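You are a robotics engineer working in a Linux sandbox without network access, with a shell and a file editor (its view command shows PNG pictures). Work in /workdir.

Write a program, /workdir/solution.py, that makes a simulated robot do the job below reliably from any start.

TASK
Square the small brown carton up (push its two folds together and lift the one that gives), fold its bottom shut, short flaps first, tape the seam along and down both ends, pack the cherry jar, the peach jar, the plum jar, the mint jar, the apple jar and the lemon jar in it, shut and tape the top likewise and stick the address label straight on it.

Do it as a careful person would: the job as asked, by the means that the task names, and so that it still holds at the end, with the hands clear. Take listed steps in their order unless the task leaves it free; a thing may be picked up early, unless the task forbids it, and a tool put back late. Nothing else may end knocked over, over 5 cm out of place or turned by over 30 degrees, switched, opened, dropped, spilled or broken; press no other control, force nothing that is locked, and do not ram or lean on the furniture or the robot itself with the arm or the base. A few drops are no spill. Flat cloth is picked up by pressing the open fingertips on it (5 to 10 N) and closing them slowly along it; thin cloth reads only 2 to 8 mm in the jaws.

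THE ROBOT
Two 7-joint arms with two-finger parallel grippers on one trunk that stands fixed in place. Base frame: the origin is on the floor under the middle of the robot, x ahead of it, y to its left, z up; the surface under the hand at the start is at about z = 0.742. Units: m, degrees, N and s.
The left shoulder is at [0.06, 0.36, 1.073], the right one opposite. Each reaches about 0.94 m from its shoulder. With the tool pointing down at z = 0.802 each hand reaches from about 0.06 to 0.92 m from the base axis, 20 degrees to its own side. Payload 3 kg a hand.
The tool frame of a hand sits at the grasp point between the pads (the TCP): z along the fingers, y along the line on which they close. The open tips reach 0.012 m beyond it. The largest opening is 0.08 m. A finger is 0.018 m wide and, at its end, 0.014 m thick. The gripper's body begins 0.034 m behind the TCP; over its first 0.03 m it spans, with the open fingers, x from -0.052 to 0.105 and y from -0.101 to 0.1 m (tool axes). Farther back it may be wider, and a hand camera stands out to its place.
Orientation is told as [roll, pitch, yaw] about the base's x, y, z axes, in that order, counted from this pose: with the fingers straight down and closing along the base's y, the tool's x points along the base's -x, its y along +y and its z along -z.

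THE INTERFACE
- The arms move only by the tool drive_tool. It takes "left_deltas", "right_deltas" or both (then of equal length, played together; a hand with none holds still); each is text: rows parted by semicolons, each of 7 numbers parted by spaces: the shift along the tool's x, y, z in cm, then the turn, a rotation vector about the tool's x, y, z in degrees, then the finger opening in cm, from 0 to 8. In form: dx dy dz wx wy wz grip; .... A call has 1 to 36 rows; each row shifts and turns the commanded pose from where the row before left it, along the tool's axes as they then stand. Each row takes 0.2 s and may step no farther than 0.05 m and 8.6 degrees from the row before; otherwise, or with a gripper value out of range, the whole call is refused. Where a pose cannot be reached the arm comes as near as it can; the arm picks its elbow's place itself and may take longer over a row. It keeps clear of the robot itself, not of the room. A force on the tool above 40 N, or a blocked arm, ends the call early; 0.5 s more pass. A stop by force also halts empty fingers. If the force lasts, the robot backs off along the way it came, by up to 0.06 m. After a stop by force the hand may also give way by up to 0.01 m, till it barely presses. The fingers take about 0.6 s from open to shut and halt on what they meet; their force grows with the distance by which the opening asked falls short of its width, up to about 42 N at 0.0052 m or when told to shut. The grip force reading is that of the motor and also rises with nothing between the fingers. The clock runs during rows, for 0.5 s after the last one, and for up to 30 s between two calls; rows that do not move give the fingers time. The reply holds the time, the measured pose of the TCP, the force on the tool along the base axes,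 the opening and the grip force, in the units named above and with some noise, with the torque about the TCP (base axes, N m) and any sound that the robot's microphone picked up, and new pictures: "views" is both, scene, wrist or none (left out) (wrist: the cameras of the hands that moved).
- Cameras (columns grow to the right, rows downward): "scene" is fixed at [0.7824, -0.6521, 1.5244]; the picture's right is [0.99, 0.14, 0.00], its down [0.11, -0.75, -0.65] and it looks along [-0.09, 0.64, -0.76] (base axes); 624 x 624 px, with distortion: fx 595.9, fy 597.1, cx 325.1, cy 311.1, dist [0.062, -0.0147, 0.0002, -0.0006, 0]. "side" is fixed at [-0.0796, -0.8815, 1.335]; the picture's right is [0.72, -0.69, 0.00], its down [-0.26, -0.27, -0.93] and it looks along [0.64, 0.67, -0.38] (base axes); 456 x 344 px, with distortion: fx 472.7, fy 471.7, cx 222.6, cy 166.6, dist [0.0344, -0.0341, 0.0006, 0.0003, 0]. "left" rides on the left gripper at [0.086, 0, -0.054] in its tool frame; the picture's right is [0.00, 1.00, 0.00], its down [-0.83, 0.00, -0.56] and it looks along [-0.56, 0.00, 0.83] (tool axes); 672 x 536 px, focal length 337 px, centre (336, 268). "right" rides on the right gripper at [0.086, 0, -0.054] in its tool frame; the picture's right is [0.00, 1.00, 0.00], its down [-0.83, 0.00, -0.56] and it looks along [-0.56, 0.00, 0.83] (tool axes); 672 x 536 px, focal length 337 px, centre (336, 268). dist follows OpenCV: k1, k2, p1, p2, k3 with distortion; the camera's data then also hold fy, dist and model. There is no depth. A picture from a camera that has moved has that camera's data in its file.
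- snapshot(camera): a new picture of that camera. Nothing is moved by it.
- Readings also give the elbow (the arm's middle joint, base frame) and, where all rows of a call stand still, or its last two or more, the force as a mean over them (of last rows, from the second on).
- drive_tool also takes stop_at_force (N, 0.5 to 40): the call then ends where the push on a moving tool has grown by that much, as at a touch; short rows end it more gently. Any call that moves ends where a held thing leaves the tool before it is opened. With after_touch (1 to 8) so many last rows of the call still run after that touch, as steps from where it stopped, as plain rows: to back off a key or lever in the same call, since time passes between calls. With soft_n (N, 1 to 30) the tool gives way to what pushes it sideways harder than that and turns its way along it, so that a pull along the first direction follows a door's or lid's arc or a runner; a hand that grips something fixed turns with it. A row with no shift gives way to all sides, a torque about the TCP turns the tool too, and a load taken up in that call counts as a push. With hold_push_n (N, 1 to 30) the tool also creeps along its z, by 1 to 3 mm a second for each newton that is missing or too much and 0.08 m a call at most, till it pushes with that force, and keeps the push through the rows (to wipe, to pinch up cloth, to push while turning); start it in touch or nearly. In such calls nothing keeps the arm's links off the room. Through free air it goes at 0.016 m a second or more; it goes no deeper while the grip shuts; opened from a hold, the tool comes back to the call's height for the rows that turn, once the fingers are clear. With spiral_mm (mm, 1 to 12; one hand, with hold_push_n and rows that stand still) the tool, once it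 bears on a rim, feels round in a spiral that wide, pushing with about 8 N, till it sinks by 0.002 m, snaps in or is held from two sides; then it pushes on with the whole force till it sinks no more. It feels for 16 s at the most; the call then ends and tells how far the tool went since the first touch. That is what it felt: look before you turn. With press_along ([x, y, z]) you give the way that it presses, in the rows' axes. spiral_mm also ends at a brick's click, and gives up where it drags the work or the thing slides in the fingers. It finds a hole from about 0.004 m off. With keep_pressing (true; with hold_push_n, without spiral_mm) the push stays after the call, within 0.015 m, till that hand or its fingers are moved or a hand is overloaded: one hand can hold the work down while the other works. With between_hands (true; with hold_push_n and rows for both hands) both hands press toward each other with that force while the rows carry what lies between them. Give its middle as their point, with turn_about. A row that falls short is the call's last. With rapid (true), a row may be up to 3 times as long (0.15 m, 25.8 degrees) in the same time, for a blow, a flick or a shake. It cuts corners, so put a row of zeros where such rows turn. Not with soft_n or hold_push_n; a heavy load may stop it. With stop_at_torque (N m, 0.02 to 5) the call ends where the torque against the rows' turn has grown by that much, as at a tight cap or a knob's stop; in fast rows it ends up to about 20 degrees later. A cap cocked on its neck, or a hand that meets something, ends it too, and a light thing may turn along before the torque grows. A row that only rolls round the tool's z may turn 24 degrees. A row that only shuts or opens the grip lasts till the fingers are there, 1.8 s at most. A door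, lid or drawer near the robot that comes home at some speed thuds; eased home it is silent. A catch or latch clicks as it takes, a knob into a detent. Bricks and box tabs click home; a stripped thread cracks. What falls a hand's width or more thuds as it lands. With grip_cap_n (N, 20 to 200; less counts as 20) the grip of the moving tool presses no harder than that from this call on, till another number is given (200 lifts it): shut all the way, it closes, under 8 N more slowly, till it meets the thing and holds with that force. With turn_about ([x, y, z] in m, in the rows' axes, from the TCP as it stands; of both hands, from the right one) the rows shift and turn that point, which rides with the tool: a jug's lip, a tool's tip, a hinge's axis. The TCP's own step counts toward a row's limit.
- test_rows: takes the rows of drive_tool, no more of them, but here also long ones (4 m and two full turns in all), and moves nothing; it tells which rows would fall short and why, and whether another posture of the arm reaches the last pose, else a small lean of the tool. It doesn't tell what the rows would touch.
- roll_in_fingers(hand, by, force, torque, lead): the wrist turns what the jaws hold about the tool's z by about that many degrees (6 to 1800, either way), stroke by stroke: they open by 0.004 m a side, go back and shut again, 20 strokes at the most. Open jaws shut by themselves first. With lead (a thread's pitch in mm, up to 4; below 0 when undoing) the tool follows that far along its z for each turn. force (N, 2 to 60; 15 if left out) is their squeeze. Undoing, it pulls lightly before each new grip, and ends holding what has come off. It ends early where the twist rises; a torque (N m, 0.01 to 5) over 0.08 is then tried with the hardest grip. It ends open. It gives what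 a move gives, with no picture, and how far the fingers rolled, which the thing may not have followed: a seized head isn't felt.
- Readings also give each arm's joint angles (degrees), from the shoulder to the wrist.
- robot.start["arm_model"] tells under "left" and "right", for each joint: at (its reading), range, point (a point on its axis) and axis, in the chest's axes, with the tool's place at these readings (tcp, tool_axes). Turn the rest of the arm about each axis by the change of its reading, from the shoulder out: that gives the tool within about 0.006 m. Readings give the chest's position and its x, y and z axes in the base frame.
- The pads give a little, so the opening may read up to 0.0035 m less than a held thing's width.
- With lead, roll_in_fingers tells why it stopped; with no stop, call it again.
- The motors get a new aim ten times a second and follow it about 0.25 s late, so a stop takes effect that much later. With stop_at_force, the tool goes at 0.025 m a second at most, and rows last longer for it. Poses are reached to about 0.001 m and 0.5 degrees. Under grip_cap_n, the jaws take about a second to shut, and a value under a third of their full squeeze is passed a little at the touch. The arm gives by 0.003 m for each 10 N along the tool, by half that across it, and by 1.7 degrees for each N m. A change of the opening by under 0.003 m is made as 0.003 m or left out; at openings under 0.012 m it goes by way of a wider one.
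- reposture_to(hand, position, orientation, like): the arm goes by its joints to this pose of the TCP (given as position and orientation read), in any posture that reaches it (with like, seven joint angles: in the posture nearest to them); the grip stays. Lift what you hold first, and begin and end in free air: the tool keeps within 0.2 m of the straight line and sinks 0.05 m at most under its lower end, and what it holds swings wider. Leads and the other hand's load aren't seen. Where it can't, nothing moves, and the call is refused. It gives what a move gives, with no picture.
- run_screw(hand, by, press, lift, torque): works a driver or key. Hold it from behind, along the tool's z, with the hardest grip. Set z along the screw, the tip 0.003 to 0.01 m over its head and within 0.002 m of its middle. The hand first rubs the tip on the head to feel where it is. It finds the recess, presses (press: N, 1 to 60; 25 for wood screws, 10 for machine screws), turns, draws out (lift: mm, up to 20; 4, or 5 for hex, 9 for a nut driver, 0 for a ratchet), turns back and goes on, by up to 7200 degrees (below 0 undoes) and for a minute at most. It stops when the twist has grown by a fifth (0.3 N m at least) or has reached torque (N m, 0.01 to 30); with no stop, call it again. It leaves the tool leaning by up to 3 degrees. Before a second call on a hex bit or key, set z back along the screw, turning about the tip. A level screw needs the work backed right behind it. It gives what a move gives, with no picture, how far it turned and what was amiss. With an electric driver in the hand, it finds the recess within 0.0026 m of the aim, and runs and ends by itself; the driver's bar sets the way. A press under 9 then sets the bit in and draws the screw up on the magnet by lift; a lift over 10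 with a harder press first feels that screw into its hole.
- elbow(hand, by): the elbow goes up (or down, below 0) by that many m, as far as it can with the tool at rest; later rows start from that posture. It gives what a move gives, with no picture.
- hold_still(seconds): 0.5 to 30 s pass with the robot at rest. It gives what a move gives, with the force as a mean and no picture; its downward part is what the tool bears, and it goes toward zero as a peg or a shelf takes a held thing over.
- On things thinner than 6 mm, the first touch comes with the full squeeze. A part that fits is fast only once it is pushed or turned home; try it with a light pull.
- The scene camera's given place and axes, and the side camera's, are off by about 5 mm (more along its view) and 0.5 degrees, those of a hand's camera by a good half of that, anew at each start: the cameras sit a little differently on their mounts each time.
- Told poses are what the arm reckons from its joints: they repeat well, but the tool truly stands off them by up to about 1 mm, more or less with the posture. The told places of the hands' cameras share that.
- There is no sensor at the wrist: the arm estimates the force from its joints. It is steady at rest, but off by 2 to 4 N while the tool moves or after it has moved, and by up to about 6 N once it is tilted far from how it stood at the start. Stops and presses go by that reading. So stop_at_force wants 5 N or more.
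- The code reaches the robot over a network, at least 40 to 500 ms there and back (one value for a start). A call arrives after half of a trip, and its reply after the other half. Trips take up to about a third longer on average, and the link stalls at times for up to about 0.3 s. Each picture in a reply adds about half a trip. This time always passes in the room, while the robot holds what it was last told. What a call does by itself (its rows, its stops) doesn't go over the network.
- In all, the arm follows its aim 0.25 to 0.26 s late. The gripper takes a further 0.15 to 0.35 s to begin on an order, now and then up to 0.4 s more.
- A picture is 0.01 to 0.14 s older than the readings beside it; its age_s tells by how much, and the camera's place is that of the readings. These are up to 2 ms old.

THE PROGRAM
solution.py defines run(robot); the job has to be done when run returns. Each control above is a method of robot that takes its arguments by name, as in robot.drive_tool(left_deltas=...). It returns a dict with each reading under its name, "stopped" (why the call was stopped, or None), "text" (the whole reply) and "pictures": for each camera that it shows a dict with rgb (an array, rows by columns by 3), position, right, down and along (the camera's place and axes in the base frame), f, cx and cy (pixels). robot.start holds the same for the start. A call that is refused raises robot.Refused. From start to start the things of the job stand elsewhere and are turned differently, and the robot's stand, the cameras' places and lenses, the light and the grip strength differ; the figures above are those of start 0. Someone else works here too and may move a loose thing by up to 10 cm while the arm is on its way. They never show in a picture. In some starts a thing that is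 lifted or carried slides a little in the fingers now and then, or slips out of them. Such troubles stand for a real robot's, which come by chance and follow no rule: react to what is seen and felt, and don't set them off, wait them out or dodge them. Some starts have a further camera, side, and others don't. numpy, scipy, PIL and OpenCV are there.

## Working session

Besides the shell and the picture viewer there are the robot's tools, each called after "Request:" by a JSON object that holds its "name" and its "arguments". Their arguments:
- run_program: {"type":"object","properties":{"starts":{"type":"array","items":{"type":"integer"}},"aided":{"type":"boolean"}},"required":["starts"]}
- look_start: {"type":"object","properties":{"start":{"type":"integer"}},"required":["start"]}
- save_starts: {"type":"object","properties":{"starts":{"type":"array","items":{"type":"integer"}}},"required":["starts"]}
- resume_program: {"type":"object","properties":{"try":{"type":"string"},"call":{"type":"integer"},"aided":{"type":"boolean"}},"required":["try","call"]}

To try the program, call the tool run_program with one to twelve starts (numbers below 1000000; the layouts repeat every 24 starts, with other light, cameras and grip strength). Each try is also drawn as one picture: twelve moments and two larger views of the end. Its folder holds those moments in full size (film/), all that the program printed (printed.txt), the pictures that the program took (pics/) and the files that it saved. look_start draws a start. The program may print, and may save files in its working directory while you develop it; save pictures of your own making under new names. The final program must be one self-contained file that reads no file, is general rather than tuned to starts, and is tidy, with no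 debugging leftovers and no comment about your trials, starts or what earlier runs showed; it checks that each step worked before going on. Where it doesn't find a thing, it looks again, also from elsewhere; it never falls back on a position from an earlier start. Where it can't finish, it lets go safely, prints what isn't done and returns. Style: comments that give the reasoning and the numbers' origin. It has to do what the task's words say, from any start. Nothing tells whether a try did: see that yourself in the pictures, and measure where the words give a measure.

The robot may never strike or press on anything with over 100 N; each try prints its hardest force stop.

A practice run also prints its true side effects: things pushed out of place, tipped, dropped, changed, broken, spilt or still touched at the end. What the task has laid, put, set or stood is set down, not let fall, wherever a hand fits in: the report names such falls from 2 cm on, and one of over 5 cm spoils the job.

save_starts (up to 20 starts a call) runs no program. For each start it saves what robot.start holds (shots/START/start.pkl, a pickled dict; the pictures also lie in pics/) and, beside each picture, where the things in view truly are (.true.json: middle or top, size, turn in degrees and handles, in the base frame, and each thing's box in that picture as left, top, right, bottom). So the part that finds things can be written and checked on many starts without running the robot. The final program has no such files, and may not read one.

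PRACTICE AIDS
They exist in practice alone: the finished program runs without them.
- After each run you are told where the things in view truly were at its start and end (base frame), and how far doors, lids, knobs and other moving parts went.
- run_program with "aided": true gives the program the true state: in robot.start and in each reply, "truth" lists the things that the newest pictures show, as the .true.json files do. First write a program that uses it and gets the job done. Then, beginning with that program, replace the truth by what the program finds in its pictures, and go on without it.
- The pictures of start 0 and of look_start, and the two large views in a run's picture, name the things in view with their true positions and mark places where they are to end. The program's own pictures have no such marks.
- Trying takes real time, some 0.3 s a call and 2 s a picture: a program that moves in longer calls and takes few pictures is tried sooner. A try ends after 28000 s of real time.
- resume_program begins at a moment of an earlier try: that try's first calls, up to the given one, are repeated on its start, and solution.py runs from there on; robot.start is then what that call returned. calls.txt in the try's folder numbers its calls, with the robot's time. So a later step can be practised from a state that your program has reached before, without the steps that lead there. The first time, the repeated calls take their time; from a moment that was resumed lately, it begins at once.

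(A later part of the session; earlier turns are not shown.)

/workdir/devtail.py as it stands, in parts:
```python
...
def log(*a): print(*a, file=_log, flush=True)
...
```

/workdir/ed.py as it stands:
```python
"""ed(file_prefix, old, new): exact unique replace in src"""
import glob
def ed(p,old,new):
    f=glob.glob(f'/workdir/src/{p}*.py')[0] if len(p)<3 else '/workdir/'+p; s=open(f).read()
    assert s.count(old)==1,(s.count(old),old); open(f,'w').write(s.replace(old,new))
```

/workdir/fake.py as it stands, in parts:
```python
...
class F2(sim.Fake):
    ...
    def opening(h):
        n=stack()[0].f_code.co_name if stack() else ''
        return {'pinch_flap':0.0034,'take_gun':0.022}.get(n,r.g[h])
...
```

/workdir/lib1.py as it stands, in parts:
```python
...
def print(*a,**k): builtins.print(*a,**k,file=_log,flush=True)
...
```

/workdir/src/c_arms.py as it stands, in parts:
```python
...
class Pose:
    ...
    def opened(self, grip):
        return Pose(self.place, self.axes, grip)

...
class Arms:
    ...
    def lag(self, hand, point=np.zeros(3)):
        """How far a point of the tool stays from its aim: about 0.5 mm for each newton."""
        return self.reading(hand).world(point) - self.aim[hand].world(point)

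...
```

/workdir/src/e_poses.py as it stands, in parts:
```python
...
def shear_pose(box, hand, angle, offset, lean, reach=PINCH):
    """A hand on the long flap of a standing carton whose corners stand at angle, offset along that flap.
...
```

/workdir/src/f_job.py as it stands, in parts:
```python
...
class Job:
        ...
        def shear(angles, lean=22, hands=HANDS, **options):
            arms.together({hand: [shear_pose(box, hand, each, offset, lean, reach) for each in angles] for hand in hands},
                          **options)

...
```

Request:
{"name": "run_program", "arguments": {"starts": [2,5,7], "aided": true}}

```text
start 2: the program ran to its end; ended at 194 s after 93 calls; force stops 1, the hardest at 52 N; side effects: gift carton left bottom is still touched; gift carton right bottom is still touched; picture: runs/054_start2/film.png
truly, at the start (base frame, m): small brown carton middle [0.644, 0.107, 0.744], turned -89.0 degrees; cherry jar middle [0.597, 0.315, 0.77], turned 15.0 degrees; small brown carton inside top [0.604, 0.107, 0.82], turned -89.0 degrees; peach jar middle [0.686, 0.281, 0.77], turned -89.0 degrees; plum jar middle [0.786, 0.284, 0.77], turned -80.0 degrees; mint jar middle [0.66, -0.287, 0.77], turned -102.0 degrees; apple jar middle [0.563, -0.226, 0.77], turned 66.0 degrees; lemon jar middle [0.804, -0.218, 0.77], turned -120.0 degrees; address label middle [0.769, -0.336, 0.817], turned -98.0 degrees; small brown carton left bottom flap middle [0.563, 0.136, 0.75], turned to 0.0 degrees (shut 90.0, open 0.0); small brown carton front bottom flap middle [0.56, 0.106, 0.744], turned to 0.0 degrees (shut 90.0, open 0.0); small brown carton left wall middle [0.643, 0.137, 0.75], turned to 2.0 degrees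 (shut 90.0, open 0.0); small brown carton left top flap middle [0.723, 0.139, 0.75], turned to 0.0 degrees (shut 90.0, open 0.0); small brown carton front top flap middle [0.728, 0.109, 0.744], turned to 0.0 degrees (shut 90.0, open 0.0); small brown carton back bottom flap middle [0.563, -0.044, 0.753], turned to 0.0 degrees (shut 90.0, open 0.0); label feeder middle [0.795, -0.34, 0.779], turned -98.0 degrees
truly, at the end (base frame, m): small brown carton middle [0.631, -0.052, 0.863], turned 32.0 degrees; cherry jar middle [0.59, 0.414, 0.77], turned 25.0 degrees; small brown carton inside top [0.59, 0.013, 0.903], turned 32.0 degrees; peach jar middle [0.59, 0.485, 0.77], turned -38.0 degrees; plum jar middle [0.786, 0.284, 0.77], turned -80.0 degrees; mint jar middle [0.66, -0.287, 0.77], turned -102.0 degrees; apple jar middle [0.563, -0.226, 0.77], turned 66.0 degrees; lemon jar middle [0.804, -0.218, 0.77], turned -120.0 degrees; address label middle [0.769, -0.336, 0.817], turned -98.0 degrees; small brown carton left bottom flap middle [0.544, -0.023, 0.915], turned to 75.7 degrees (shut 90.0, open 0.0); small brown carton right bottom flap middle [0.658, 0.06, 0.914], turned to 76.4 degrees (shut 90.0, open 0.0); small brown carton left wall middle [0.51, -0.037, 0.863], turned to 80.9 degrees (shut 90.0, open 0.0); small brown carton right wall middle [0.692, 0.074, 0.863], turned to 80.9 degrees (shut 90.0, open 0.0); small brown carton back wall middle [0.571, 0.089, 0.863], turned to 99.1 degrees (shut 90.0, open 0.0); small brown carton back bottom flap middle [0.551, 0.122, 0.914], turned to -83.3 degrees (shut 90.0, open 0.0); small brown carton front bottom flap middle [0.651, -0.084, 0.915], turned to -81.8 degrees (shut 90.0, open 0.0)
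truly, parts that move: small brown carton left bottom flap turns from 90 (shut) to 0 (open) degrees: 0 at the start, -0.6 to 76.2 on the way, 75.7 at the end; small brown carton front bottom flap turns from 90 (shut) to 0 (open) degrees: 0 at the start, -147.2 to 1.4 on the way, -81.8 at the end; small brown carton left wall turns from 90 (shut) to 0 (open) degrees: 2 at the start, 2 to 127.4 on the way, 80.9 at the end; small brown carton left top flap turns from 90 (shut) to 0 (open) degrees: 0 at the start, 0 to 0 on the way, 0 at the end; small brown carton front top flap turns from 90 (shut) to 0 (open) degrees: 0 at the start, 0 to 1.3 on the way, 0.8 at the end; small brown carton back bottom flap turns from 90 (shut) to 0 (open) degrees: 0 at the start, -149.8 to 0.1 on the way, -83.3 at the end; small brown carton right top flap turns from 90 (shut) to 0 (open) degrees: -0 at the start, -0 to -0 on the way, -0 at the end; small brown carton right wall turns from 90 (shut) to 0 (open) degrees: 2 at the start, 2 to 127.4 on the way, 80.9 at the end

start 5: the program ran to its end; ended at 250 s after 140 calls; force stops 1, the hardest at 51 N; side effects: gift carton left bottom is still touched; gift carton right bottom is still touched; picture: runs/054_start5/film.png
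truly, at the start (base frame, m): small brown carton middle [0.67, 0.028, 0.744], turned -77.0 degrees; cherry jar middle [0.715, 0.182, 0.77], turned 10.0 degrees; small brown carton inside top [0.632, 0.019, 0.82], turned -77.0 degrees; peach jar middle [0.63, 0.229, 0.77], turned 66.0 degrees; plum jar middle [0.86, 0.209, 0.77], turned -73.0 degrees; mint jar middle [0.627, -0.344, 0.77], turned -48.0 degrees; apple jar middle [0.711, -0.26, 0.77], turned -56.0 degrees; lemon jar middle [0.79, -0.292, 0.77], turned -173.0 degrees; address label middle [0.783, -0.394, 0.817], turned -91.0 degrees; small brown carton back bottom flap middle [0.621, -0.137, 0.753], turned to 0.0 degrees (shut 90.0, open 0.0); small brown carton right bottom flap middle [0.631, -0.166, 0.746], turned to -0.0 degrees (shut 90.0, open 0.0); small brown carton right wall middle [0.71, -0.148, 0.746], turned to 2.0 degrees (shut 90.0, open 0.0); small brown carton back wall middle [0.703, -0.119, 0.753], turned to 178.0 degrees (shut 90.0, open 0.0); small brown carton left wall middle [0.664, 0.057, 0.75], turned to 2.0 degrees (shut 90.0, open 0.0); small brown carton left top flap middle [0.742, 0.074, 0.75], turned to 0.0 degrees (shut 90.0, open 0.0); small brown carton left bottom flap middle [0.586, 0.04, 0.75], turned to 0.0 degrees (shut 90.0, open 0.0)
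truly, at the end (base frame, m): small brown carton middle [0.626, -0.055, 0.863], turned 36.0 degrees; cherry jar middle [0.589, 0.391, 0.77], turned 66.0 degrees; small brown carton inside top [0.582, 0.007, 0.903], turned 36.0 degrees; peach jar middle [0.59, 0.321, 0.77], turned 74.0 degrees; plum jar middle [0.68, 0.263, 0.77], turned -79.0 degrees; mint jar middle [0.627, -0.344, 0.77], turned -48.0 degrees; apple jar middle [0.59, -0.278, 0.77], turned -48.0 degrees; lemon jar middle [0.589, -0.408, 0.77], turned 109.0 degrees; address label middle [0.783, -0.394, 0.817], turned -91.0 degrees; small brown carton left bottom flap middle [0.545, -0.033, 0.919], turned to 68.8 degrees (shut 90.0, open 0.0); small brown carton right bottom flap middle [0.653, 0.065, 0.919], turned to 68.8 degrees (shut 90.0, open 0.0); small brown carton left wall middle [0.512, -0.045, 0.863], turned to 75.1 degrees (shut 90.0, open 0.0); small brown carton right wall middle [0.686, 0.078, 0.863], turned to 75.1 degrees (shut 90.0, open 0.0); small brown carton back wall middle [0.571, 0.088, 0.863], turned to 104.9 degrees (shut 90.0, open 0.0); small brown carton back bottom flap middle [0.549, 0.119, 0.914], turned to -83.2 degrees (shut 90.0, open 0.0); small brown carton front bottom flap middle [0.648, -0.086, 0.916], turned to -80.0 degrees (shut 90.0, open 0.0)
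truly, parts that move: small brown carton back bottom flap turns from 90 (shut) to 0 (open) degrees: 0 at the start, -150.4 to 0 on the way, -83.2 at the end; small brown carton right bottom flap turns from 90 (shut) to 0 (open) degrees: -0 at the start, -0 to 68.8 on the way, 68.8 at the end; small brown carton right wall turns from 90 (shut) to 0 (open) degrees: 2 at the start, 2 to 128.4 on the way, 75.1 at the end; small brown carton back wall turns from 90 (shut) to 0 (open) degrees: 178 at the start, 51.6 to 178 on the way, 104.9 at the end; small brown carton left wall turns from 90 (shut) to 0 (open) degrees: 2 at the start, 2 to 128.4 on the way, 75.1 at the end; small brown carton left top flap turns from 90 (shut) to 0 (open) degrees: 0 at the start, -1.1 to 0 on the way, -1.1 at the end; small brown carton left bottom flap turns from 90 (shut) to 0 (open) degrees: 0 at the start, -0.5 to 68.9 on the way, 68.8 at the end; small brown carton front top flap turns from 90 (shut) to 0 (open) degrees: 0 at the start, 0 to 1.3 on the way, 0.4 at the end

start 7: the program ran to its end; ended at 200 s after 116 calls; force stops 0; side effects: gift carton back bottom is still touched; gift carton front bottom is still touched; picture: runs/054_start7/film.png
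truly, at the start (base frame, m): cherry jar middle [0.65, 0.376, 0.77], turned -99.0 degrees; small brown carton inside top [0.705, 0.195, 0.82], turned -99.0 degrees; peach jar middle [0.729, 0.355, 0.77], turned -123.0 degrees; plum jar middle [0.819, 0.377, 0.77], turned 93.0 degrees; mint jar middle [0.9, -0.191, 0.77], turned 174.0 degrees; apple jar middle [0.666, -0.093, 0.77], turned -64.0 degrees; lemon jar middle [0.687, -0.248, 0.77], turned 103.0 degrees; address label middle [0.767, -0.25, 0.817], turned -87.0 degrees; label feeder middle [0.793, -0.249, 0.779], turned -87.0 degrees; small brown carton left bottom flap middle [0.67, 0.231, 0.75], turned to 0.0 degrees (shut 90.0, open 0.0); small brown carton front bottom flap middle [0.661, 0.202, 0.744], turned to 0.0 degrees (shut 90.0, open 0.0); small brown carton right bottom flap middle [0.636, 0.024, 0.746], turned to -0.0 degrees (shut 90.0, open 0.0); small brown carton right wall middle [0.715, 0.011, 0.746], turned to 2.0 degrees (shut 90.0, open 0.0); small brown carton back bottom flap middle [0.637, 0.054, 0.753], turned to 0.0 degrees (shut 90.0, open 0.0); small brown carton left wall middle [0.749, 0.218, 0.75], turned to 2.0 degrees (shut 90.0, open 0.0); small brown carton back wall middle [0.72, 0.041, 0.753], turned to 178.0 degrees (shut 90.0, open 0.0)
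truly, at the end (base frame, m): small brown carton middle [0.573, -0.053, 0.878], turned 21.0 degrees; cherry jar middle [0.589, 0.234, 0.77], turned -113.0 degrees; small brown carton inside top [0.544, 0.023, 0.907], turned 21.0 degrees; peach jar middle [0.589, 0.304, 0.77], turned -166.0 degrees; plum jar middle [0.589, 0.374, 0.77], turned 93.0 degrees; mint jar middle [0.629, -0.285, 0.77], turned -93.0 degrees; apple jar middle [0.59, -0.226, 0.77], turned -51.0 degrees; lemon jar middle [0.687, -0.248, 0.77], turned 103.0 degrees; address label middle [0.767, -0.25, 0.817], turned -87.0 degrees; small brown carton left bottom flap middle [0.506, -0.013, 0.951], turned to -0.3 degrees (shut 90.0, open 0.0); small brown carton front bottom flap middle [0.571, -0.044, 0.961], turned to -3.4 degrees (shut 90.0, open 0.0); small brown carton back bottom flap middle [0.638, 0.101, 0.944], turned to -16.1 degrees (shut 90.0, open 0.0); small brown carton left wall middle [0.51, -0.023, 0.872], turned to 39.7 degrees (shut 90.0, open 0.0); small brown carton back wall middle [0.645, 0.081, 0.864], turned to 140.3 degrees (shut 90.0, open 0.0); small brown carton right bottom flap middle [0.706, 0.061, 0.949], turned to -0.0 degrees (shut 90.0, open 0.0); small brown carton right wall middle [0.709, 0.051, 0.87], turned to 39.7 degrees (shut 90.0, open 0.0)
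truly, parts that move: small brown carton left bottom flap turns from 90 (shut) to 0 (open) degrees: 0 at the start, -0.3 to 0 on the way, -0.3 at the end; small brown carton front bottom flap turns from 90 (shut) to 0 (open) degrees: 0 at the start, -3.4 to 1.4 on the way, -3.4 at the end; small brown carton right bottom flap turns from 90 (shut) to 0 (open) degrees: -0 at the start, -0 to -0 on the way, -0 at the end; small brown carton right wall turns from 90 (shut) to 0 (open) degrees: 2 at the start, 2 to 89.5 on the way, 39.7 at the end; small brown carton back bottom flap turns from 90 (shut) to 0 (open) degrees: 0 at the start, -16.1 to 0.3 on the way, -16.1 at the end; small brown carton left wall turns from 90 (shut) to 0 (open) degrees: 2 at the start, 2 to 89.5 on the way, 39.7 at the end; small brown carton back wall turns from 90 (shut) to 0 (open) degrees: 178 at the start, 90.5 to 178 on the way, 140.3 at the end; small brown carton right top flap turns from 90 (shut) to 0 (open) degrees: -0 at the start, -0 to -0 on the way, -0 at the end
```

```bash
cd /workdir; cat > C <<'E'
#!/bin/bash
# compact log: C RUNDIR FROM_PATTERN [sed range end]
sed -n "/$2/,${3:-\$}p" /workdir/runs/$1/log.txt | grep -v "^    cherr" | sed -E "s/ F [-0-9,]+//g; s/0\.([0-9]{3})/.\1/g; s/^([0-9]+) [a-z_]+:/\1 :/; s/STOP stopped in/STOP/; ${Q:+s/ q[-0-9,]+//g}" | cut -c1-${W:-200}
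E
chmod +x C; ./C 054_start2 "STEP 2"; Q=1 ./C 054_start5 "STEP 2" "/STEP 3/" | tail -n +7; Q=1 ./C 054_start7 "STEP 2" | tail -n +7
```

```text
== STEP 2 stand it bottom up (call 56, t 99)
57 :801  |r .647,-.137,.982 lag -0.2,0.3,-0.1 g79.9 q6,18,13,111,14,48,8 
58 :803 RP |r .520,-.360,1.070 lag 0.5,0.4,-0.2 g79.9 q-0,-15,0,135,0,59,-0 
59 :1072 RP |l .499,.039,.976 lag -0.7,-0.2,0.1 g79.4 q45,11,-6,118,-12,62,-43 
60 :1073  |l .500,.039,.836 lag 0.1,-0.1,0.1 g79.4 q62,27,-12,131,-99,55,60 
61 :1074  |l .550,.040,.836 lag 0.4,0.4,-0.0 g79.4 q58,31,-13,125,-101,51,58 
62 :1114  |l .550,.040,.836 lag 0.5,0.1,0.2 g3.4 q58,31,-13,125,-101,52,58 
63 :1085  |l .584,.061,1.037 lag 0.4,0.7,-0.7 g3.4 q44,20,-20,97,15,78,28 
64 :1085  |l .589,.063,.986 lag 1.7,0.7,-0.1 g3.4 q44,22,-20,101,19,70,36 
65 :1086  |l .589,.063,.966 lag 1.4,0.2,2.8 g3.4 q45,24,-22,102,21,68,34 
66 :1094  |l .582,.083,.963 lag 1.6,0.2,0.5 g3.4 q39,15,-18,118,40,53,13 
67 :1097 RP |r .520,-.094,1.045 lag 0.8,2.6,-0.1 g79.9 q13,7,13,112,12,75,-0 
68 :1098  |r .508,-.071,.965 lag -0.8,-2.0,-0.1 g79.9 q11,12,18,118,11,64,2 
69 :1099  |r .513,-.081,.966 lag 0.3,-0.5,0.6 g79.9 q10,12,18,118,11,64,1 
70 :1114  |r .513,-.082,.964 lag -0.2,-1.5,-0.8 g3.4 q10,12,18,118,11,64,1 
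71 :1102  |l .482,.062,.963 lag 4.2,0.7,1.3 g3.4 q44,2,-14,136,41,43,17 |r .614,-.066,.961 lag -4.2,1.4,-1.1 g3.4 q8,30,16,94,15,72,-6 
72 :1104  |l .480,.059,.964 lag 4.2,0.9,1.5 g3.4 q44,2,-13,136,41,42,17 |r .616,-.063,.961 lag -4.5,1.3,-1.2 g3.4 q8,30,16,93,15,73,-6 
73 :1107  |l .514,.087,.963 lag 1.8,-1.3,1.2 g3.4 q41,5,-16,132,40,47,13 |r .582,-.093,.962 lag -2.1,1.0,0.1 g3.4 q6,22,16,105,17,69,-9 
74 :1108  |l .515,.084,.965 lag 1.7,-0.5,1.0 g3.4 q41,6,-16,130,35,48,19 |r .581,-.090,.964 lag -1.7,0.5,0.5 g3.4 q8,22,16,105,14,69,-6 
75 :1110  |r .580,-.090,.963 lag -3.0,1.3,-0.2 g40.3 q8,22,16,105,14,69,-6 
76 :1110  |l .514,.085,.964 lag 0.5,0.6,0.4 g40.3 q41,6,-16,130,34,49,19 
77 :1111  |l .501,.123,1.034 lag 1.1,0.9,0.2 g40.3 q39,-5,-17,132,27,57,24 |r .596,-.131,1.034 lag -0.8,-2.7,0.1 g40.3 q5,17,14,100,13,78,-7 
    TRUTH box .5890 .0100 .8630 psi 15.2 age 0 ctn [.597, -.067, .863] y16.0 t90 lebo -1 frbo -12 lewa 80 frto 1 babo -9 riwa 80 bawa 100 ribo 0
== STEP 3 spread the long bottom flaps (call 78, t 160)
79 :809 RP |l .564,.151,1.068 lag 0.1,-0.1,-0.2 g40.3 q38,-0,-16,119,0,61,-48 
80 :809 RP |r .660,-.111,1.069 lag 0.0,0.3,0.3 g40.3 q21,18,2,95,-1,67,-87 
81 :1124  |l .592,.074,.981 lag -0.2,0.2,0.6 g0.0 q38,11,-11,121,20,38,-58 |r .631,-.034,.980 lag -0.1,-0.1,-0.6 g0.0 q20,24,8,101,15,55,-92 
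82 :1125  |l .572,.131,.870 lag -0.5,1.6,0.6 g0.0 q39,20,-15,125,9,36,-52 |r .652,-.092,.870 lag 0.6,-1.8,0.8 g0.0 q24,32,-0,104,0,44,-86 
83 :1126  |l .572,.132,1.032 lag 0.5,0.6,0.5 g0.0 q39,4,-16,119,1,57,-47 |r .653,-.092,1.032 lag 0.2,-0.2,0.1 g0.0 q23,20,1,98,-0,62,-86 
84 :896  |l .567,.142,1.060 lag -0.1,0.2,1.2 g79.7 q39,1,-16,119,0,60,-47 |r .657,-.103,1.058 lag 0.1,-0.6,-0.1 g79.9 q22,18,1,96,-0,66,-87 
  LOC find_box:885 top_outline .5935 .0169 20.9 [-80.6 -81.8   7.6] share 0.82
      TRUTH box .5970 .0170 .8630 psi 20.8 age 0 ctn [.614, -.058, .863] y21.0 t90 lebo -1 frbo -82 lewa 82 babo -83 riwa 82 bawa 98 ribo 0
    TRUTH box .5970 .0170 .8630 psi 20.8 age 0 ctn [.614, -.058, .863] y21.0 t90 lebo -1 frbo -82 lewa 82 babo -83 riwa 82 bawa 98 ribo 0
== STEP 4 fold the bottom shut (call 88, t 178)
89 :1137 RP |r .456,-.030,1.072 lag 0.3,-0.2,-0.4 g79.9 q15,-12,23,134,16,45,6 
90 :1138 RP |l .727,.069,1.073 lag -0.1,0.7,-0.2 g79.7 q-5,29,33,86,-3,56,-135 
91 :1139  |l .727,.068,.973 lag 0.7,-0.8,-0.1 g29.8 q-4,35,31,93,-6,44,-136 |r .456,-.030,.973 lag 0.1,-0.0,0.6 g30.0 q15,-2,24,141,15,29,5 
92 :1140  |l .650,.058,.933 lag 14.1,-1.0,29.8 g0.0 q-2,28,30,110,-9,35,-128 |r .547,-.021,.931 lag -0.7,8.7,27.3 g0.0 q16,14,19,133,-2,12,12 STOP row 13 (right hand): the force on the tool passed its
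== TROUBLE stopped in row 13 (right hand): the force on the tool passed its limit at 52 N (the readings are from after th ['<lambda>:1413', 'fold_shut:1140', 'both:528', 'together:549', 'note:522']
    TRUTH box .6010 .0185 .8630 psi 31.4 age 0 ctn [.631, -.052, .863] y32.0 t90 lebo 76 frbo -82 lewa 81 babo -83 riwa 81 bawa 99 ribo 76
109 :1114  |l .591,-.059,.839 lag -0.0,0.1,-0.3 g3.4 
110 :1085  |l .589,.064,1.038 lag -0.0,1.1,-0.2 g3.4 
111 :1085  |l .589,.064,.986 lag 0.2,1.3,-0.1 g3.4 
112 :1086  |l .590,.064,.968 lag 1.6,0.8,4.3 g3.4 
113 :1094  |l .581,.084,.963 lag 0.4,0.8,-0.6 g3.4 
114 :1097 RP |r .519,-.096,1.046 lag -0.7,0.9,-0.3 g80.0 
115 :1098  |r .511,-.069,.967 lag 0.8,-0.6,0.2 g80.0 
116 :1099  |r .515,-.080,.967 lag 1.0,0.4,0.7 g80.0 
117 :1114  |r .514,-.081,.966 lag 0.6,-1.0,-0.3 g3.8 
118 :1102  |l .483,.062,.965 lag 4.1,-0.3,1.7 g3.5 |r .615,-.066,.962 lag -4.1,1.9,-2.0 g3.5 
119 :1104  |l .481,.059,.965 lag 4.3,0.1,1.3 g3.5 |r .617,-.062,.961 lag -4.4,2.0,-2.1 g3.5 
120 :1107  |l .513,.088,.964 lag 0.5,-1.1,0.3 g3.4 |r .584,-.093,.963 lag -1.2,1.7,-0.7 g3.4 
121 :1108  |l .515,.084,.965 lag 0.7,-1.0,0.4 g3.4 |r .583,-.090,.965 lag -0.7,1.0,0.5 g3.4 
122 :1110  |r .583,-.088,.965 lag -1.3,2.6,-0.3 g40.4 
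123 :1110  |l .514,.086,.965 lag 0.2,0.8,-0.4 g40.4 
124 :1111  |l .501,.125,1.034 lag 0.7,1.8,-0.5 g40.4 |r .599,-.131,1.036 lag 0.8,-1.9,0.9 g40.4 
    TRUTH box .5880 .0110 .8630 psi 15.2 age 0 ctn [.594, -.066, .863] y15.0 t90 babo -8 ribo -0 riwa 78 bawa 102 lewa 78 lebo -0 frto 1 frbo -12
== STEP 3 spread the long bottom flaps (call 125, t 220)
107 :1114  |l .638,.138,.838 lag 0.0,0.2,0.8 g3.3 
108 :1085  |l .595,.082,1.037 lag -0.0,-0.4,-0.4 g3.3 
109 :1085  |l .588,.073,.987 lag -0.1,0.2,0.3 g3.3 
110 :1086  |l .588,.072,.968 lag 0.3,-0.3,4.4 g3.3 
111 :1094  |l .580,.092,.964 lag -0.5,-0.9,0.0 g3.3 
112 :1097 RP |r .520,-.088,1.047 lag 0.7,-0.8,0.3 g79.9 
113 :1098  |r .508,-.059,.967 lag -0.7,-0.4,-0.1 g79.9 
114 :1099  |r .514,-.070,.967 lag 0.4,0.2,-0.1 g79.9 
115 :1114  |r .515,-.066,.969 lag 1.7,4.0,1.9 g8.6 
== TROUBLE the fingers missed the flap ['stand_bottom_up:1100', 'pinch_flap:1116']
    TRUTH box .6095 .0140 .8710 psi 20.4 age 0 ctn [.573, -.053, .878] y21.0 t98 lebo -0 frbo -3 ribo -0 riwa 40 babo -16 lewa 40 bawa 140
```

```bash
cd /workdir; python3 - <<'E'
from ed import ed
ed('f','''        shear([angle], hands=["left"], swing=5)
        pinch = shear_pose(box, "right", angle, offset, 12, reach).opened(8)
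        above = pinch + 0.012 * box.left  # over the flap while it is still upright
''','''        shear([angle], 10, ["left"], swing=5)  # any more and the stiff crease would tip the carton
        pinch = shear_pose(box, "right", angle, offset, 14, reach).opened(8)
        above = pinch + 0.012 * box.left  # over the flap while it is still upright
''')
ed('f','''        # The corners open no farther than 135 degrees; there the hands begin to lag.
        shear(np.linspace(angle, 125, 20))
        for each in range(128, 156, 3):
            shear([each], wait=2)
            if (arms.lag("left") - arms.lag("right")) @ box.along > 0.003:
                break
        shear(np.linspace(each, 92, 12))
        shear([92], lean=18, wait=1)
''','''        # The creases yield at a steady force till the corners stop at 135 degrees; there the lag grows.
        shear(np.linspace(angle, 122, 20))
        lags = []
        for each in range(125, 156, 3):
            shear([each], wait=2)
            lags.append((arms.lag("left") - arms.lag("right")) @ box.along)
            if each > 135 and lags[-1] > lags[0] + 0.005:
                break
        shear([each], wait=20)  # the set grows for some seconds
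        shear(np.linspace(each, 88, 13))
        shear([88], lean=18, wait=1)
''')
ed('f','0.0015 < self.arms.opening(hand) < 0.008','0.0015 < self.arms.opening(hand) < 0.012')
E
python3 fake.py 0 7 s2 2>&1 | cut -c1-200 | grep -v "parked\|grip\|LAYOUT"; python3 fake.py -v 2 s2 | tail -22 | cut -c1-150; ./mk 5 054_start2 2
```

```text
  stand_bottom_up:1097 r REPOST arms 33 wall 210 lenv 267 renv 224 r[25,7,-1,113,15,75,-3]
  stand_bottom_up:1098 r arms 18 wall 210 lenv 267 renv 165 r[27,13,1,117,17,64,-3]
  stand_bottom_up:1099 r arms 31 wall 210 lenv 267 renv 158 r[26,13,0,117,17,65,-4]
  pinch_flap:1117 r arms 31 wall 210 lenv 267 renv 169 r[26,13,0,117,17,65,-4]
  stand_bottom_up:1102 lr arms 29 wall 169 lenv 239 renv 151 l[38,3,-9,135,40,43,17] r[22,29,0,93,23,74,-11]
  stand_bottom_up:1105 lr arms 48 wall 171 lenv 283 renv 176 l[39,3,-9,135,40,43,17] r[22,30,0,92,23,75,-11]
  stand_bottom_up:1105 lr arms 52 wall 172 lenv 287 renv 177 l[39,2,-8,135,40,42,17] r[22,30,0,91,23,75,-10]
  stand_bottom_up:1105 lr arms 57 wall 172 lenv 290 renv 179 l[39,2,-8,136,40,42,18] r[22,31,0,91,23,75,-10]
  stand_bottom_up:1105 lr arms 61 wall 172 lenv 291 renv 180 l[39,2,-8,136,41,42,18] r[22,31,0,90,23,75,-10]
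  stand_bottom_up:1105 lr arms 65 wall 173 lenv 289 renv 182 l[40,3,-8,136,41,42,18] r[22,32,0,89,23,76,-9]
  stand_bottom_up:1105 lr arms 69 wall 173 lenv 286 renv 184 l[40,3,-7,135,41,41,19] r[23,33,0,88,23,76,-9]
  stand_bottom_up:1105 lr arms 72 wall 173 lenv 283 renv 186 l[40,3,-7,135,41,41,19] r[23,33,0,87,23,76,-9]
  stand_bottom_up:1105 lr arms 67 wall 174 lenv 280 renv 187 l[40,3,-7,135,41,41,19] r[23,34,0,86,23,76,-8]
  stand_bottom_up:1105 lr arms 61 wall 175 lenv 278 renv 189 l[41,3,-7,135,41,41,20] r[23,34,0,86,23,76,-8]
  stand_bottom_up:1105 lr arms 56 wall 176 lenv 275 renv 191 l[41,3,-6,135,41,41,20] r[23,34,0,85,23,76,-8]
  stand_bottom_up:1105 lr arms 51 wall 177 lenv 272 renv 192 l[41,4,-6,134,41,40,20] r[23,35,1,84,23,76,-7]
  stand_bottom_up:1109 lr arms 51 wall 177 lenv 272 renv 192 l[41,4,-6,134,41,40,20] r[23,35,1,84,23,76,-7]
  stand_bottom_up:1110 lr arms 33 wall 169 lenv 249 renv 161 l[36,6,-11,131,39,46,13] r[21,22,-1,105,23,71,-13]
  stand_bottom_up:1111 lr arms 17 wall 176 lenv 256 renv 169 l[37,7,-11,129,34,48,19] r[23,21,-1,105,20,70,-10]
  stand_bottom_up:1113 r arms 17 wall 176 lenv 256 renv 164 r[23,21,-1,105,20,70,-10]
  stand_bottom_up:1113 l arms 17 wall 176 lenv 256 renv 164 l[37,7,-11,129,34,48,19]
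  stand_bottom_up:1114 lr arms 37 wall 135 lenv 261 renv 175 l[35,-4,-13,131,27,56,23] r[21,17,-3,100,18,80,-11]
resume call 56
```

Request:
{"name": "resume_program", "arguments": {"try": "054_start2", "call": 56, "aided": true}}

```text
start 2: the program ran to its end; ended at 214 s after 48 calls; force stops 1, the hardest at 53 N; side effects: gift carton left bottom is still touched; gift carton right bottom is still touched; picture: runs/055_start2/film.png
truly, at the start (base frame, m): small brown carton middle [0.644, 0.107, 0.744], turned -89.0 degrees; cherry jar middle [0.597, 0.315, 0.77], turned 15.0 degrees; small brown carton inside top [0.604, 0.107, 0.82], turned -89.0 degrees; peach jar middle [0.686, 0.281, 0.77], turned -89.0 degrees; plum jar middle [0.786, 0.284, 0.77], turned -80.0 degrees; mint jar middle [0.66, -0.287, 0.77], turned -102.0 degrees; apple jar middle [0.563, -0.226, 0.77], turned 66.0 degrees; lemon jar middle [0.804, -0.218, 0.77], turned -120.0 degrees; address label middle [0.769, -0.336, 0.817], turned -98.0 degrees; small brown carton left bottom flap middle [0.563, 0.136, 0.75], turned to 0.0 degrees (shut 90.0, open 0.0); small brown carton front bottom flap middle [0.56, 0.106, 0.744], turned to 0.0 degrees (shut 90.0, open 0.0); small brown carton left wall middle [0.643, 0.137, 0.75], turned to 2.0 degrees (shut 90.0, open 0.0); small brown carton left top flap middle [0.723, 0.139, 0.75], turned to 0.0 degrees (shut 90.0, open 0.0); small brown carton front top flap middle [0.728, 0.109, 0.744], turned to 0.0 degrees (shut 90.0, open 0.0); small brown carton back bottom flap middle [0.563, -0.044, 0.753], turned to 0.0 degrees (shut 90.0, open 0.0); label feeder middle [0.795, -0.34, 0.779], turned -98.0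 degrees
truly, at the end (base frame, m): small brown carton middle [0.668, -0.063, 0.863], turned 22.0 degrees; cherry jar middle [0.59, 0.414, 0.77], turned 25.0 degrees; small brown carton inside top [0.64, 0.008, 0.903], turned 22.0 degrees; peach jar middle [0.59, 0.485, 0.77], turned -38.0 degrees; plum jar middle [0.786, 0.284, 0.77], turned -80.0 degrees; mint jar middle [0.66, -0.287, 0.77], turned -102.0 degrees; apple jar middle [0.563, -0.226, 0.77], turned 66.0 degrees; lemon jar middle [0.804, -0.218, 0.77], turned -120.0 degrees; address label middle [0.769, -0.336, 0.817], turned -98.0 degrees; small brown carton left bottom flap middle [0.555, -0.019, 0.918], turned to 69.6 degrees (shut 90.0, open 0.0); small brown carton right bottom flap middle [0.694, 0.019, 0.919], turned to 68.8 degrees (shut 90.0, open 0.0); small brown carton left wall middle [0.525, -0.04, 0.863], turned to 103.4 degrees (shut 90.0, open 0.0); small brown carton right wall middle [0.723, 0.04, 0.863], turned to 103.4 degrees (shut 90.0, open 0.0); small brown carton back wall middle [0.58, 0.063, 0.863], turned to 76.6 degrees (shut 90.0, open 0.0); small brown carton back bottom flap middle [0.567, 0.098, 0.915], turned to -81.4 degrees (shut 90.0, open 0.0); small brown carton front bottom flap middle [0.682, -0.098, 0.913], turned to -84.0 degrees (shut 90.0, open 0.0)
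truly, parts that move: small brown carton left bottom flap turns from 90 (shut) to 0 (open) degrees: 0 at the start, 0 to 69.6 on the way, 69.6 at the end; small brown carton front bottom flap turns from 90 (shut) to 0 (open) degrees: 0 at the start, -150.9 to 0 on the way, -84 at the end; small brown carton left wall turns from 90 (shut) to 0 (open) degrees: 2 at the start, 2 to 135 on the way, 103.4 at the end; small brown carton left top flap turns from 90 (shut) to 0 (open) degrees: 0 at the start, -1.4 to 0 on the way, -1.4 at the end; small brown carton front top flap turns from 90 (shut) to 0 (open) degrees: 0 at the start, 0 to 1.6 on the way, 1.3 at the end; small brown carton back bottom flap turns from 90 (shut) to 0 (open) degrees: 0 at the start, -146.4 to 0.5 on the way, -81.4 at the end; small brown carton right top flap turns from 90 (shut) to 0 (open) degrees: -0 at the start, -0 to -0 on the way, -0 at the end; small brown carton right wall turns from 90 (shut) to 0 (open) degrees: 2 at the start, 2 to 135 on the way, 103.4 at the end
```

```bash
cd /workdir; Q=1 ./C 055_start2 "STEP 2" | tail -n +9
```

```text
64 :1085  |l .588,.062,.987 lag 0.6,-0.1,0.7 g3.4 
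65 :1086  |l .589,.062,.968 lag 1.0,0.1,4.5 g3.4 
66 :1094  |l .584,.073,.967 lag 0.0,0.5,-0.6 g3.4 
67 :1097 RP |r .519,-.098,1.046 lag -0.4,0.8,0.1 g79.9 
68 :1098  |r .511,-.073,.977 lag 1.6,-1.8,10.8 g79.9 
69 :1099  |r .515,-.081,.977 lag 1.5,1.0,10.5 g79.9 
70 :1117  |r .513,-.083,.966 lag -0.2,-1.0,-0.5 g3.4 
71 :1102  |l .482,.065,.964 lag 1.3,0.2,-0.2 g3.4 |r .614,-.071,.964 lag -1.7,0.5,0.3 g3.6 
72 :1105  |l .479,.062,.964 lag 1.3,0.5,-0.1 g3.4 |r .617,-.067,.964 lag -1.7,0.7,0.3 g3.6 
73 :1105  |l .478,.059,.964 lag 1.9,1.2,-0.1 g3.4 |r .619,-.064,.964 lag -1.8,1.1,0.3 g3.6 
74 :1105  |l .476,.056,.964 lag 2.4,1.1,0.1 g3.4 |r .621,-.061,.964 lag -1.8,0.2,0.2 g3.6 
75 :1105  |l .474,.053,.964 lag 2.1,1.5,0.0 g3.4 |r .622,-.057,.964 lag -2.5,0.6,0.3 g3.6 
76 :1105  |l .473,.050,.964 lag 2.6,1.9,0.3 g3.6 |r .624,-.054,.964 lag -2.1,-0.4,-0.1 g3.6 
77 :1105  |l .471,.047,.964 lag 2.8,2.7,0.4 g3.8 |r .626,-.051,.964 lag -1.8,-1.0,0.0 g3.8 
78 :1105  |l .470,.043,.964 lag 2.8,3.2,0.5 g4.3 |r .627,-.049,.964 lag -1.6,-2.1,-0.2 g4.3 
79 :1105  |l .470,.040,.964 lag 3.8,3.9,0.6 g4.8 |r .629,-.046,.964 lag -0.8,-3.2,0.1 g4.8 
80 :1105  |l .468,.036,.965 lag 2.6,3.7,1.0 g5.5 |r .630,-.043,.964 lag -0.4,-3.8,0.1 g5.5 
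81 :1105  |l .468,.033,.965 lag 2.9,4.2,1.1 g6.0 |r .632,-.039,.964 lag 0.4,-4.4,0.1 g6.0 
82 :1105  |l .467,.029,.965 lag 2.4,4.1,1.1 g7.0 |r .633,-.036,.964 lag 1.2,-4.8,0.5 g7.0 
83 :1109  |l .467,.028,.965 lag 2.3,3.8,1.1 g7.0 |r .633,-.035,.964 lag 1.2,-4.7,0.5 g7.0 
84 :1110  |l .516,.090,.963 lag -0.4,-0.4,-0.3 g3.4 |r .580,-.097,.965 lag 0.7,0.1,0.9 g3.4 
85 :1111  |l .519,.087,.965 lag 0.7,0.3,-0.1 g3.4 |r .579,-.093,.966 lag 0.5,-0.2,0.6 g3.4 
86 :1113  |r .579,-.094,.965 lag 0.6,-0.8,0.3 g40.3 
87 :1113  |l .519,.087,.965 lag 0.9,0.6,-0.2 g40.3 
88 :1114  |l .505,.126,1.036 lag 0.9,1.3,0.4 g40.3 |r .593,-.132,1.035 lag 0.9,-1.4,-0.2 g40.3 
    TRUTH box .6025 .0380 .8635 psi 33.2 age 6 ctn [.639, -.055, .863] y21.0 t90 lebo 8 frbo -10 lewa 88 frto 1 babo -10 bato 1 bawa 92 ribo 0
== STEP 3 spread the long bottom flaps (call 89, t 180)
90 :809 RP |l .564,.151,1.069 lag -0.1,-0.3,0.1 g40.3 
91 :809 RP |r .660,-.112,1.069 lag 0.0,-0.2,0.1 g40.3 
92 :1127  |l .592,.074,.981 lag -0.7,0.1,0.4 g0.0 |r .632,-.034,.980 lag 0.7,-0.1,-0.7 g0.0 
93 :1128  |l .571,.131,.870 lag -1.0,1.1,0.2 g0.0 |r .653,-.092,.870 lag 1.4,-2.4,0.4 g0.0 
94 :1129  |l .571,.132,1.032 lag 0.1,0.1,0.2 g0.0 |r .653,-.091,1.031 lag 0.4,0.3,-0.8 g0.0 
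95 :896  |l .568,.142,1.058 lag 0.5,0.1,-0.4 g79.7 |r .656,-.102,1.058 lag 0.0,0.3,-0.5 g79.7 
  LOC find_box:885 top_outline .6142 .0179 20.6 [-82.1 -84.1   1.7] share 0.58
      TRUTH box .6140 .0175 .8630 psi 20.6 age 0 ctn [.639, -.055, .863] y21.0 t90 lebo 8 frbo -84 lewa 88 babo -82 riwa 88 bawa 92 ribo 0
    TRUTH box .6140 .0175 .8630 psi 20.6 age 0 ctn [.639, -.055, .863] y21.0 t90 lebo 8 frbo -84 lewa 88 babo -82 riwa 88 bawa 92 ribo 0
== STEP 4 fold the bottom shut (call 99, t 199)
100 :1140 RP |r .479,-.035,1.072 lag 0.1,0.2,-0.0 g79.7 
101 :1141 RP |l .746,.075,1.072 lag 0.1,-0.2,0.7 g79.7 
102 :1142  |l .746,.075,.971 lag -0.1,0.0,-0.4 g44.6 |r .479,-.035,.972 lag -0.2,-0.3,0.2 g44.9 
103 :1143  |l .674,.060,.933 lag 15.6,6.3,29.9 g0.0 |r .563,-.018,.936 lag -3.7,4.0,31.9 g0.0 STOP row 12 (right hand): the force on the tool passed its limit at 53 N (the readings are from after the 
== TROUBLE stopped in row 12 (right hand): the force on the tool passed its limit at 53 N (the readings are from after th ['<lambda>:1416', 'fold_shut:1143', 'both:528', 'together:549', 'note:522']
    TRUTH box .6240 .0000 .8630 psi 22.0 age 0 ctn [.668, -.063, .863] y22.0 t90 lebo 70 frbo -84 lewa 103 leto -1 babo -81 riwa 103 bawa 77 ribo 69
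```

```bash
cd /workdir; grep -n "def crease" -A32 lib2.py | cut -c1-220; ls runs/055_start2/film; python3 - <<'E'
import cv2,glob,numpy as np
f=sorted(glob.glob('/workdir/runs/055_start2/pics/*scene.png'))[-1]; m=cv2.imread(f)[110:390,130:490]
g=sorted(glob.glob('/workdir/runs/055_start2/film/*.png'))[-1]; n=cv2.imread(g); print(n.shape)
m=cv2.resize(m,None,fx=2,fy=2,interpolation=cv2.INTER_CUBIC); n=cv2.resize(n,(int(n.shape[1]*560/n.shape[0]),560))
cv2.imwrite('/workdir/v/m.png',np.hstack([m,n]))
E
```

```text
36:def crease_shorts(b,B,top=112):
37-    def at(h,al,up=0):
38-        sg=SG[h]
39-        R=B.R(-180,-np.interp(al,[0,80],[18,12]),0) if h=='left' else B.R(0,np.interp(al,[0,80],[10,8]),-20)
40-        return (on_flap(B.p(sg*HL,sg*np.interp(al,[50,95],[0,0.022]),-0.0035),B.ds*sg,al,np.interp(al,[-20,20,100],[0.063,0.055,0.047]),R,tips())+Z*up,R,0)
41-    b.path({h:[at(h,-24,0.09),at(h,-24)] for h in H2})
42-    b.path({h:[at(h,a) for a in np.linspace(0,top,12)] for h in H2},wait=12); b.snap('scene')
43-    b.path({h:[at(h,a) for a in np.arange(top,29,-15)]+[at(h,30,0.1)] for h in H2}); b.snap('scene')
44-
45-def up(b,hs=H2):
46-    for h in hs: b.last=b.r.elbow(hand=h,by=0.3)
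47-def close_longs(b,B,rest=-88):
48-    R=B.R(90,10); hp=touch(B.p(0,-0.074,0.0015),Z,R,tips(0.08))
49-    b.both((B.p(-0.02,0.2,0.15),B.R(-90,-30),8),(hp+Z*0.1,R,8))
50-    b.path({'right':[(hp+Z*0.05,R,8),(hp,R,8),(hp-Z*0.007,R,8)]},step=0.015,wait=2); b.snap('scene')
51-    def F(h,al,out=0,up=0):
52-        sg=SG[h]; R=B.R(-90*sg,-sg*np.interp(al,[0,80],[30,40 if sg>0 else 42]))
53-        s=np.interp(al,[-30,20],[0.062,0.042 if sg>0 else 0.05])
54-        return (on_flap(B.p(-0.025 if sg>0 else 0.035,HW*sg),B.n*sg,al,s,R,tips(0.08),1,30)+B.n*sg*out+Z*up,R,8)
55-    b.path({'left':[F('left',rest,0.025,0.06),F('left',rest,0.025)]})
56-    b.path({'left':[F('left',a) for a in np.linspace(rest,90,19)]+[F('left',90,0,-0.006)]},wait=2); b.snap('scene')
57-    b.path({'right':[(hp+Z*0.05-B.n*0.02,R,8),F('right',rest,0.025,0.06),F('right',rest,0.025)]})
58-    b.path({'right':[F('right',a) for a in np.linspace(rest,90,19)]+[F('right',90,0,-0.003)]},wait=2); b.snap('scene')
59-    p0,R0,_=F('right',90,0,-0.003); piv=B.p(0.035-0.047,-(HW-0.05),0.0015)
60-    def tw(a,lift,dz=0):
61-        Q=rot(Z,a)@rot(B.n,-lift); return (piv+Q@(p0-piv)+Z*dz,Q@R0,8)
62-    b.path({'right':[tw(0,3),tw(8,3),tw(16,3),tw(24,3),tw(33,3),tw(33,0),tw(33,0,-0.005)]},wait=2); b.snap('scene')
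63-    b.path({'left':[F('left',90,0.01,0.015),F('left',90,0.12,0.08)]}); b.snap('scene'); b.still()
64-
65-GU=0.05
66-ROLLER=V(0.232-GU,0.035,0); RR=0.0115
67-def gun_R(B,th):
68-    u=B.d*cosd(th)-Z*sind(th); v=-Z*cosd(th)-B.d*sind(th)
00_0s.png
01_16s.png
02_33s.png
03_50s.png
04_72s.png
05_92s.png
06_107s.png
07_132s.png
08_157s.png
09_181s.png
10_201s.png
11_214s.png
(400, 640, 3)
```

View /workdir/v/m.png

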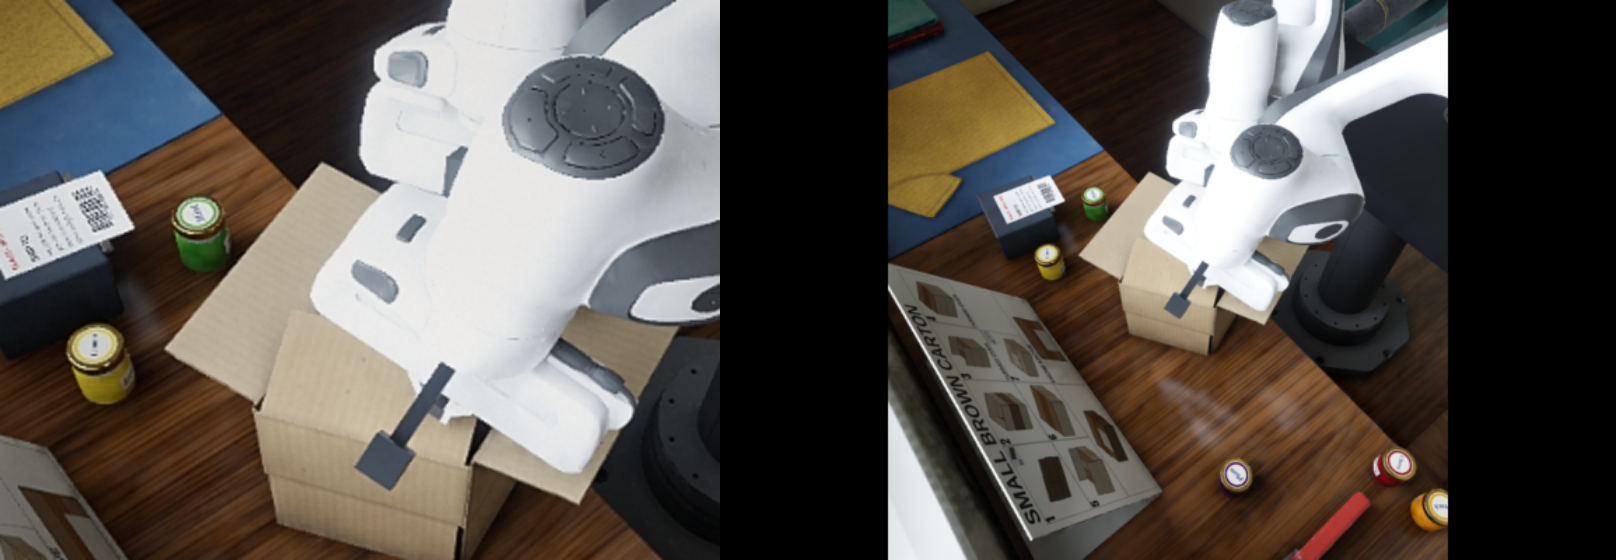

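```bash
cd /workdir; sed -n 1,35p lib2.py | cut -c1-200; grep -h -B1 -A3 "112\|crease" runs/046_start0/log.txt | head -5 | cut -c1-200
```

```text
from lib1 import *
HL,HW,FL=0.107,0.0765,0.076
SG={'left':1,'right':-1}
class Box:
    """carton frame: d along seam (away), n left; z = height of long creases"""
    def __init__(s,c,psi,z): s.c=V(c[0],c[1],z); s.psi=psi; s.Q=rot(Z,psi); s.d=s.Q@X; s.n=s.Q@Y
    def p(s,a,b,h=0): return s.c+s.Q@V(a,b,h)
    def R(s,yaw=0,roll=0,pitch=0): return s.Q@rot(Y,pitch)@rot(X,roll)@rpy(0,0,yaw)
def box_truth(b,z):
    b.snap('scene'); T=b.T
    t=T['carton']; f=V(*t['centre']); ph=T['carton left wall']['now']
    l=V(*T['carton left wall']['centre']); r=V(*T['carton right wall']['centre']); c=(l+r)/2
    psi=(np.degrees(np.arctan2(*(l-r)[1::-1]))+90)%180-90
    B=Box(c,psi,z); e=(c-f)*[1,1,0]; e=unit(e)*np.sign(e@B.n); B.ds=np.cross(e,Z); print('box',B.c,B.psi,'short normal',np.degrees(np.arctan2(B.ds[1],B.ds[0])))
    return B
def tips(g=0,which=(1,-1)):
    return np.array([[x,s*(g/2+y),0.012] for s in which for x in(-0.009,0.009) for y in(0,0.014)])
def touch(p,nrm,R,T):
    """TCP so that the tip corners T touch the plane (p,nrm), nearest corners at p"""
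    t=T@R.T; k=t@nrm; w=np.exp(-(k-k.min())/0.002); m=(w@t)/w.sum()
    return p-m-nrm*(k.min()-m@nrm)
def on_flap(hinge,out,al,s,R,T,side=1,tilt=None):
    """al inward positive; side 1: outer face, -1: inner face"""
    if tilt is not None and al<-tilt:
        f=-out*sind(al)+Z*cosd(al); f2=out*sind(tilt)+Z*cosd(tilt); nrm=out*cosd(tilt)-Z*sind(tilt)
        return touch(hinge+f*FL-f2*(FL-s)+nrm*0.0015,nrm,R,T)
    f=-out*sind(al)+Z*cosd(al); nrm=(out*cosd(al)+Z*sind(al))*side
    return touch(hinge+f*s+nrm*0.0015,nrm,R,T)
def splay(b,B,top=150):
    def at(h,al,up=0):
        sg=SG[h]; R=B.R(-90*sg,-sg*np.interp(al,[-10,40],[15,0]))
        return (on_flap(B.p(0,sg*HW),B.n*sg,-al,0.06,R,tips(),-1)+Z*up,R,0)
    b.path({h:[at(h,-9,0.08),at(h,-9)] for h in H2})
    b.path({h:[at(h,a) for a in np.arange(0,top+1,10)] for h in H2},wait=8); b.snap('scene')
    b.path({h:[at(h,a) for a in np.arange(top,59,-15)]+[at(h,60,0.1)] for h in H2}); b.snap('scene')
```

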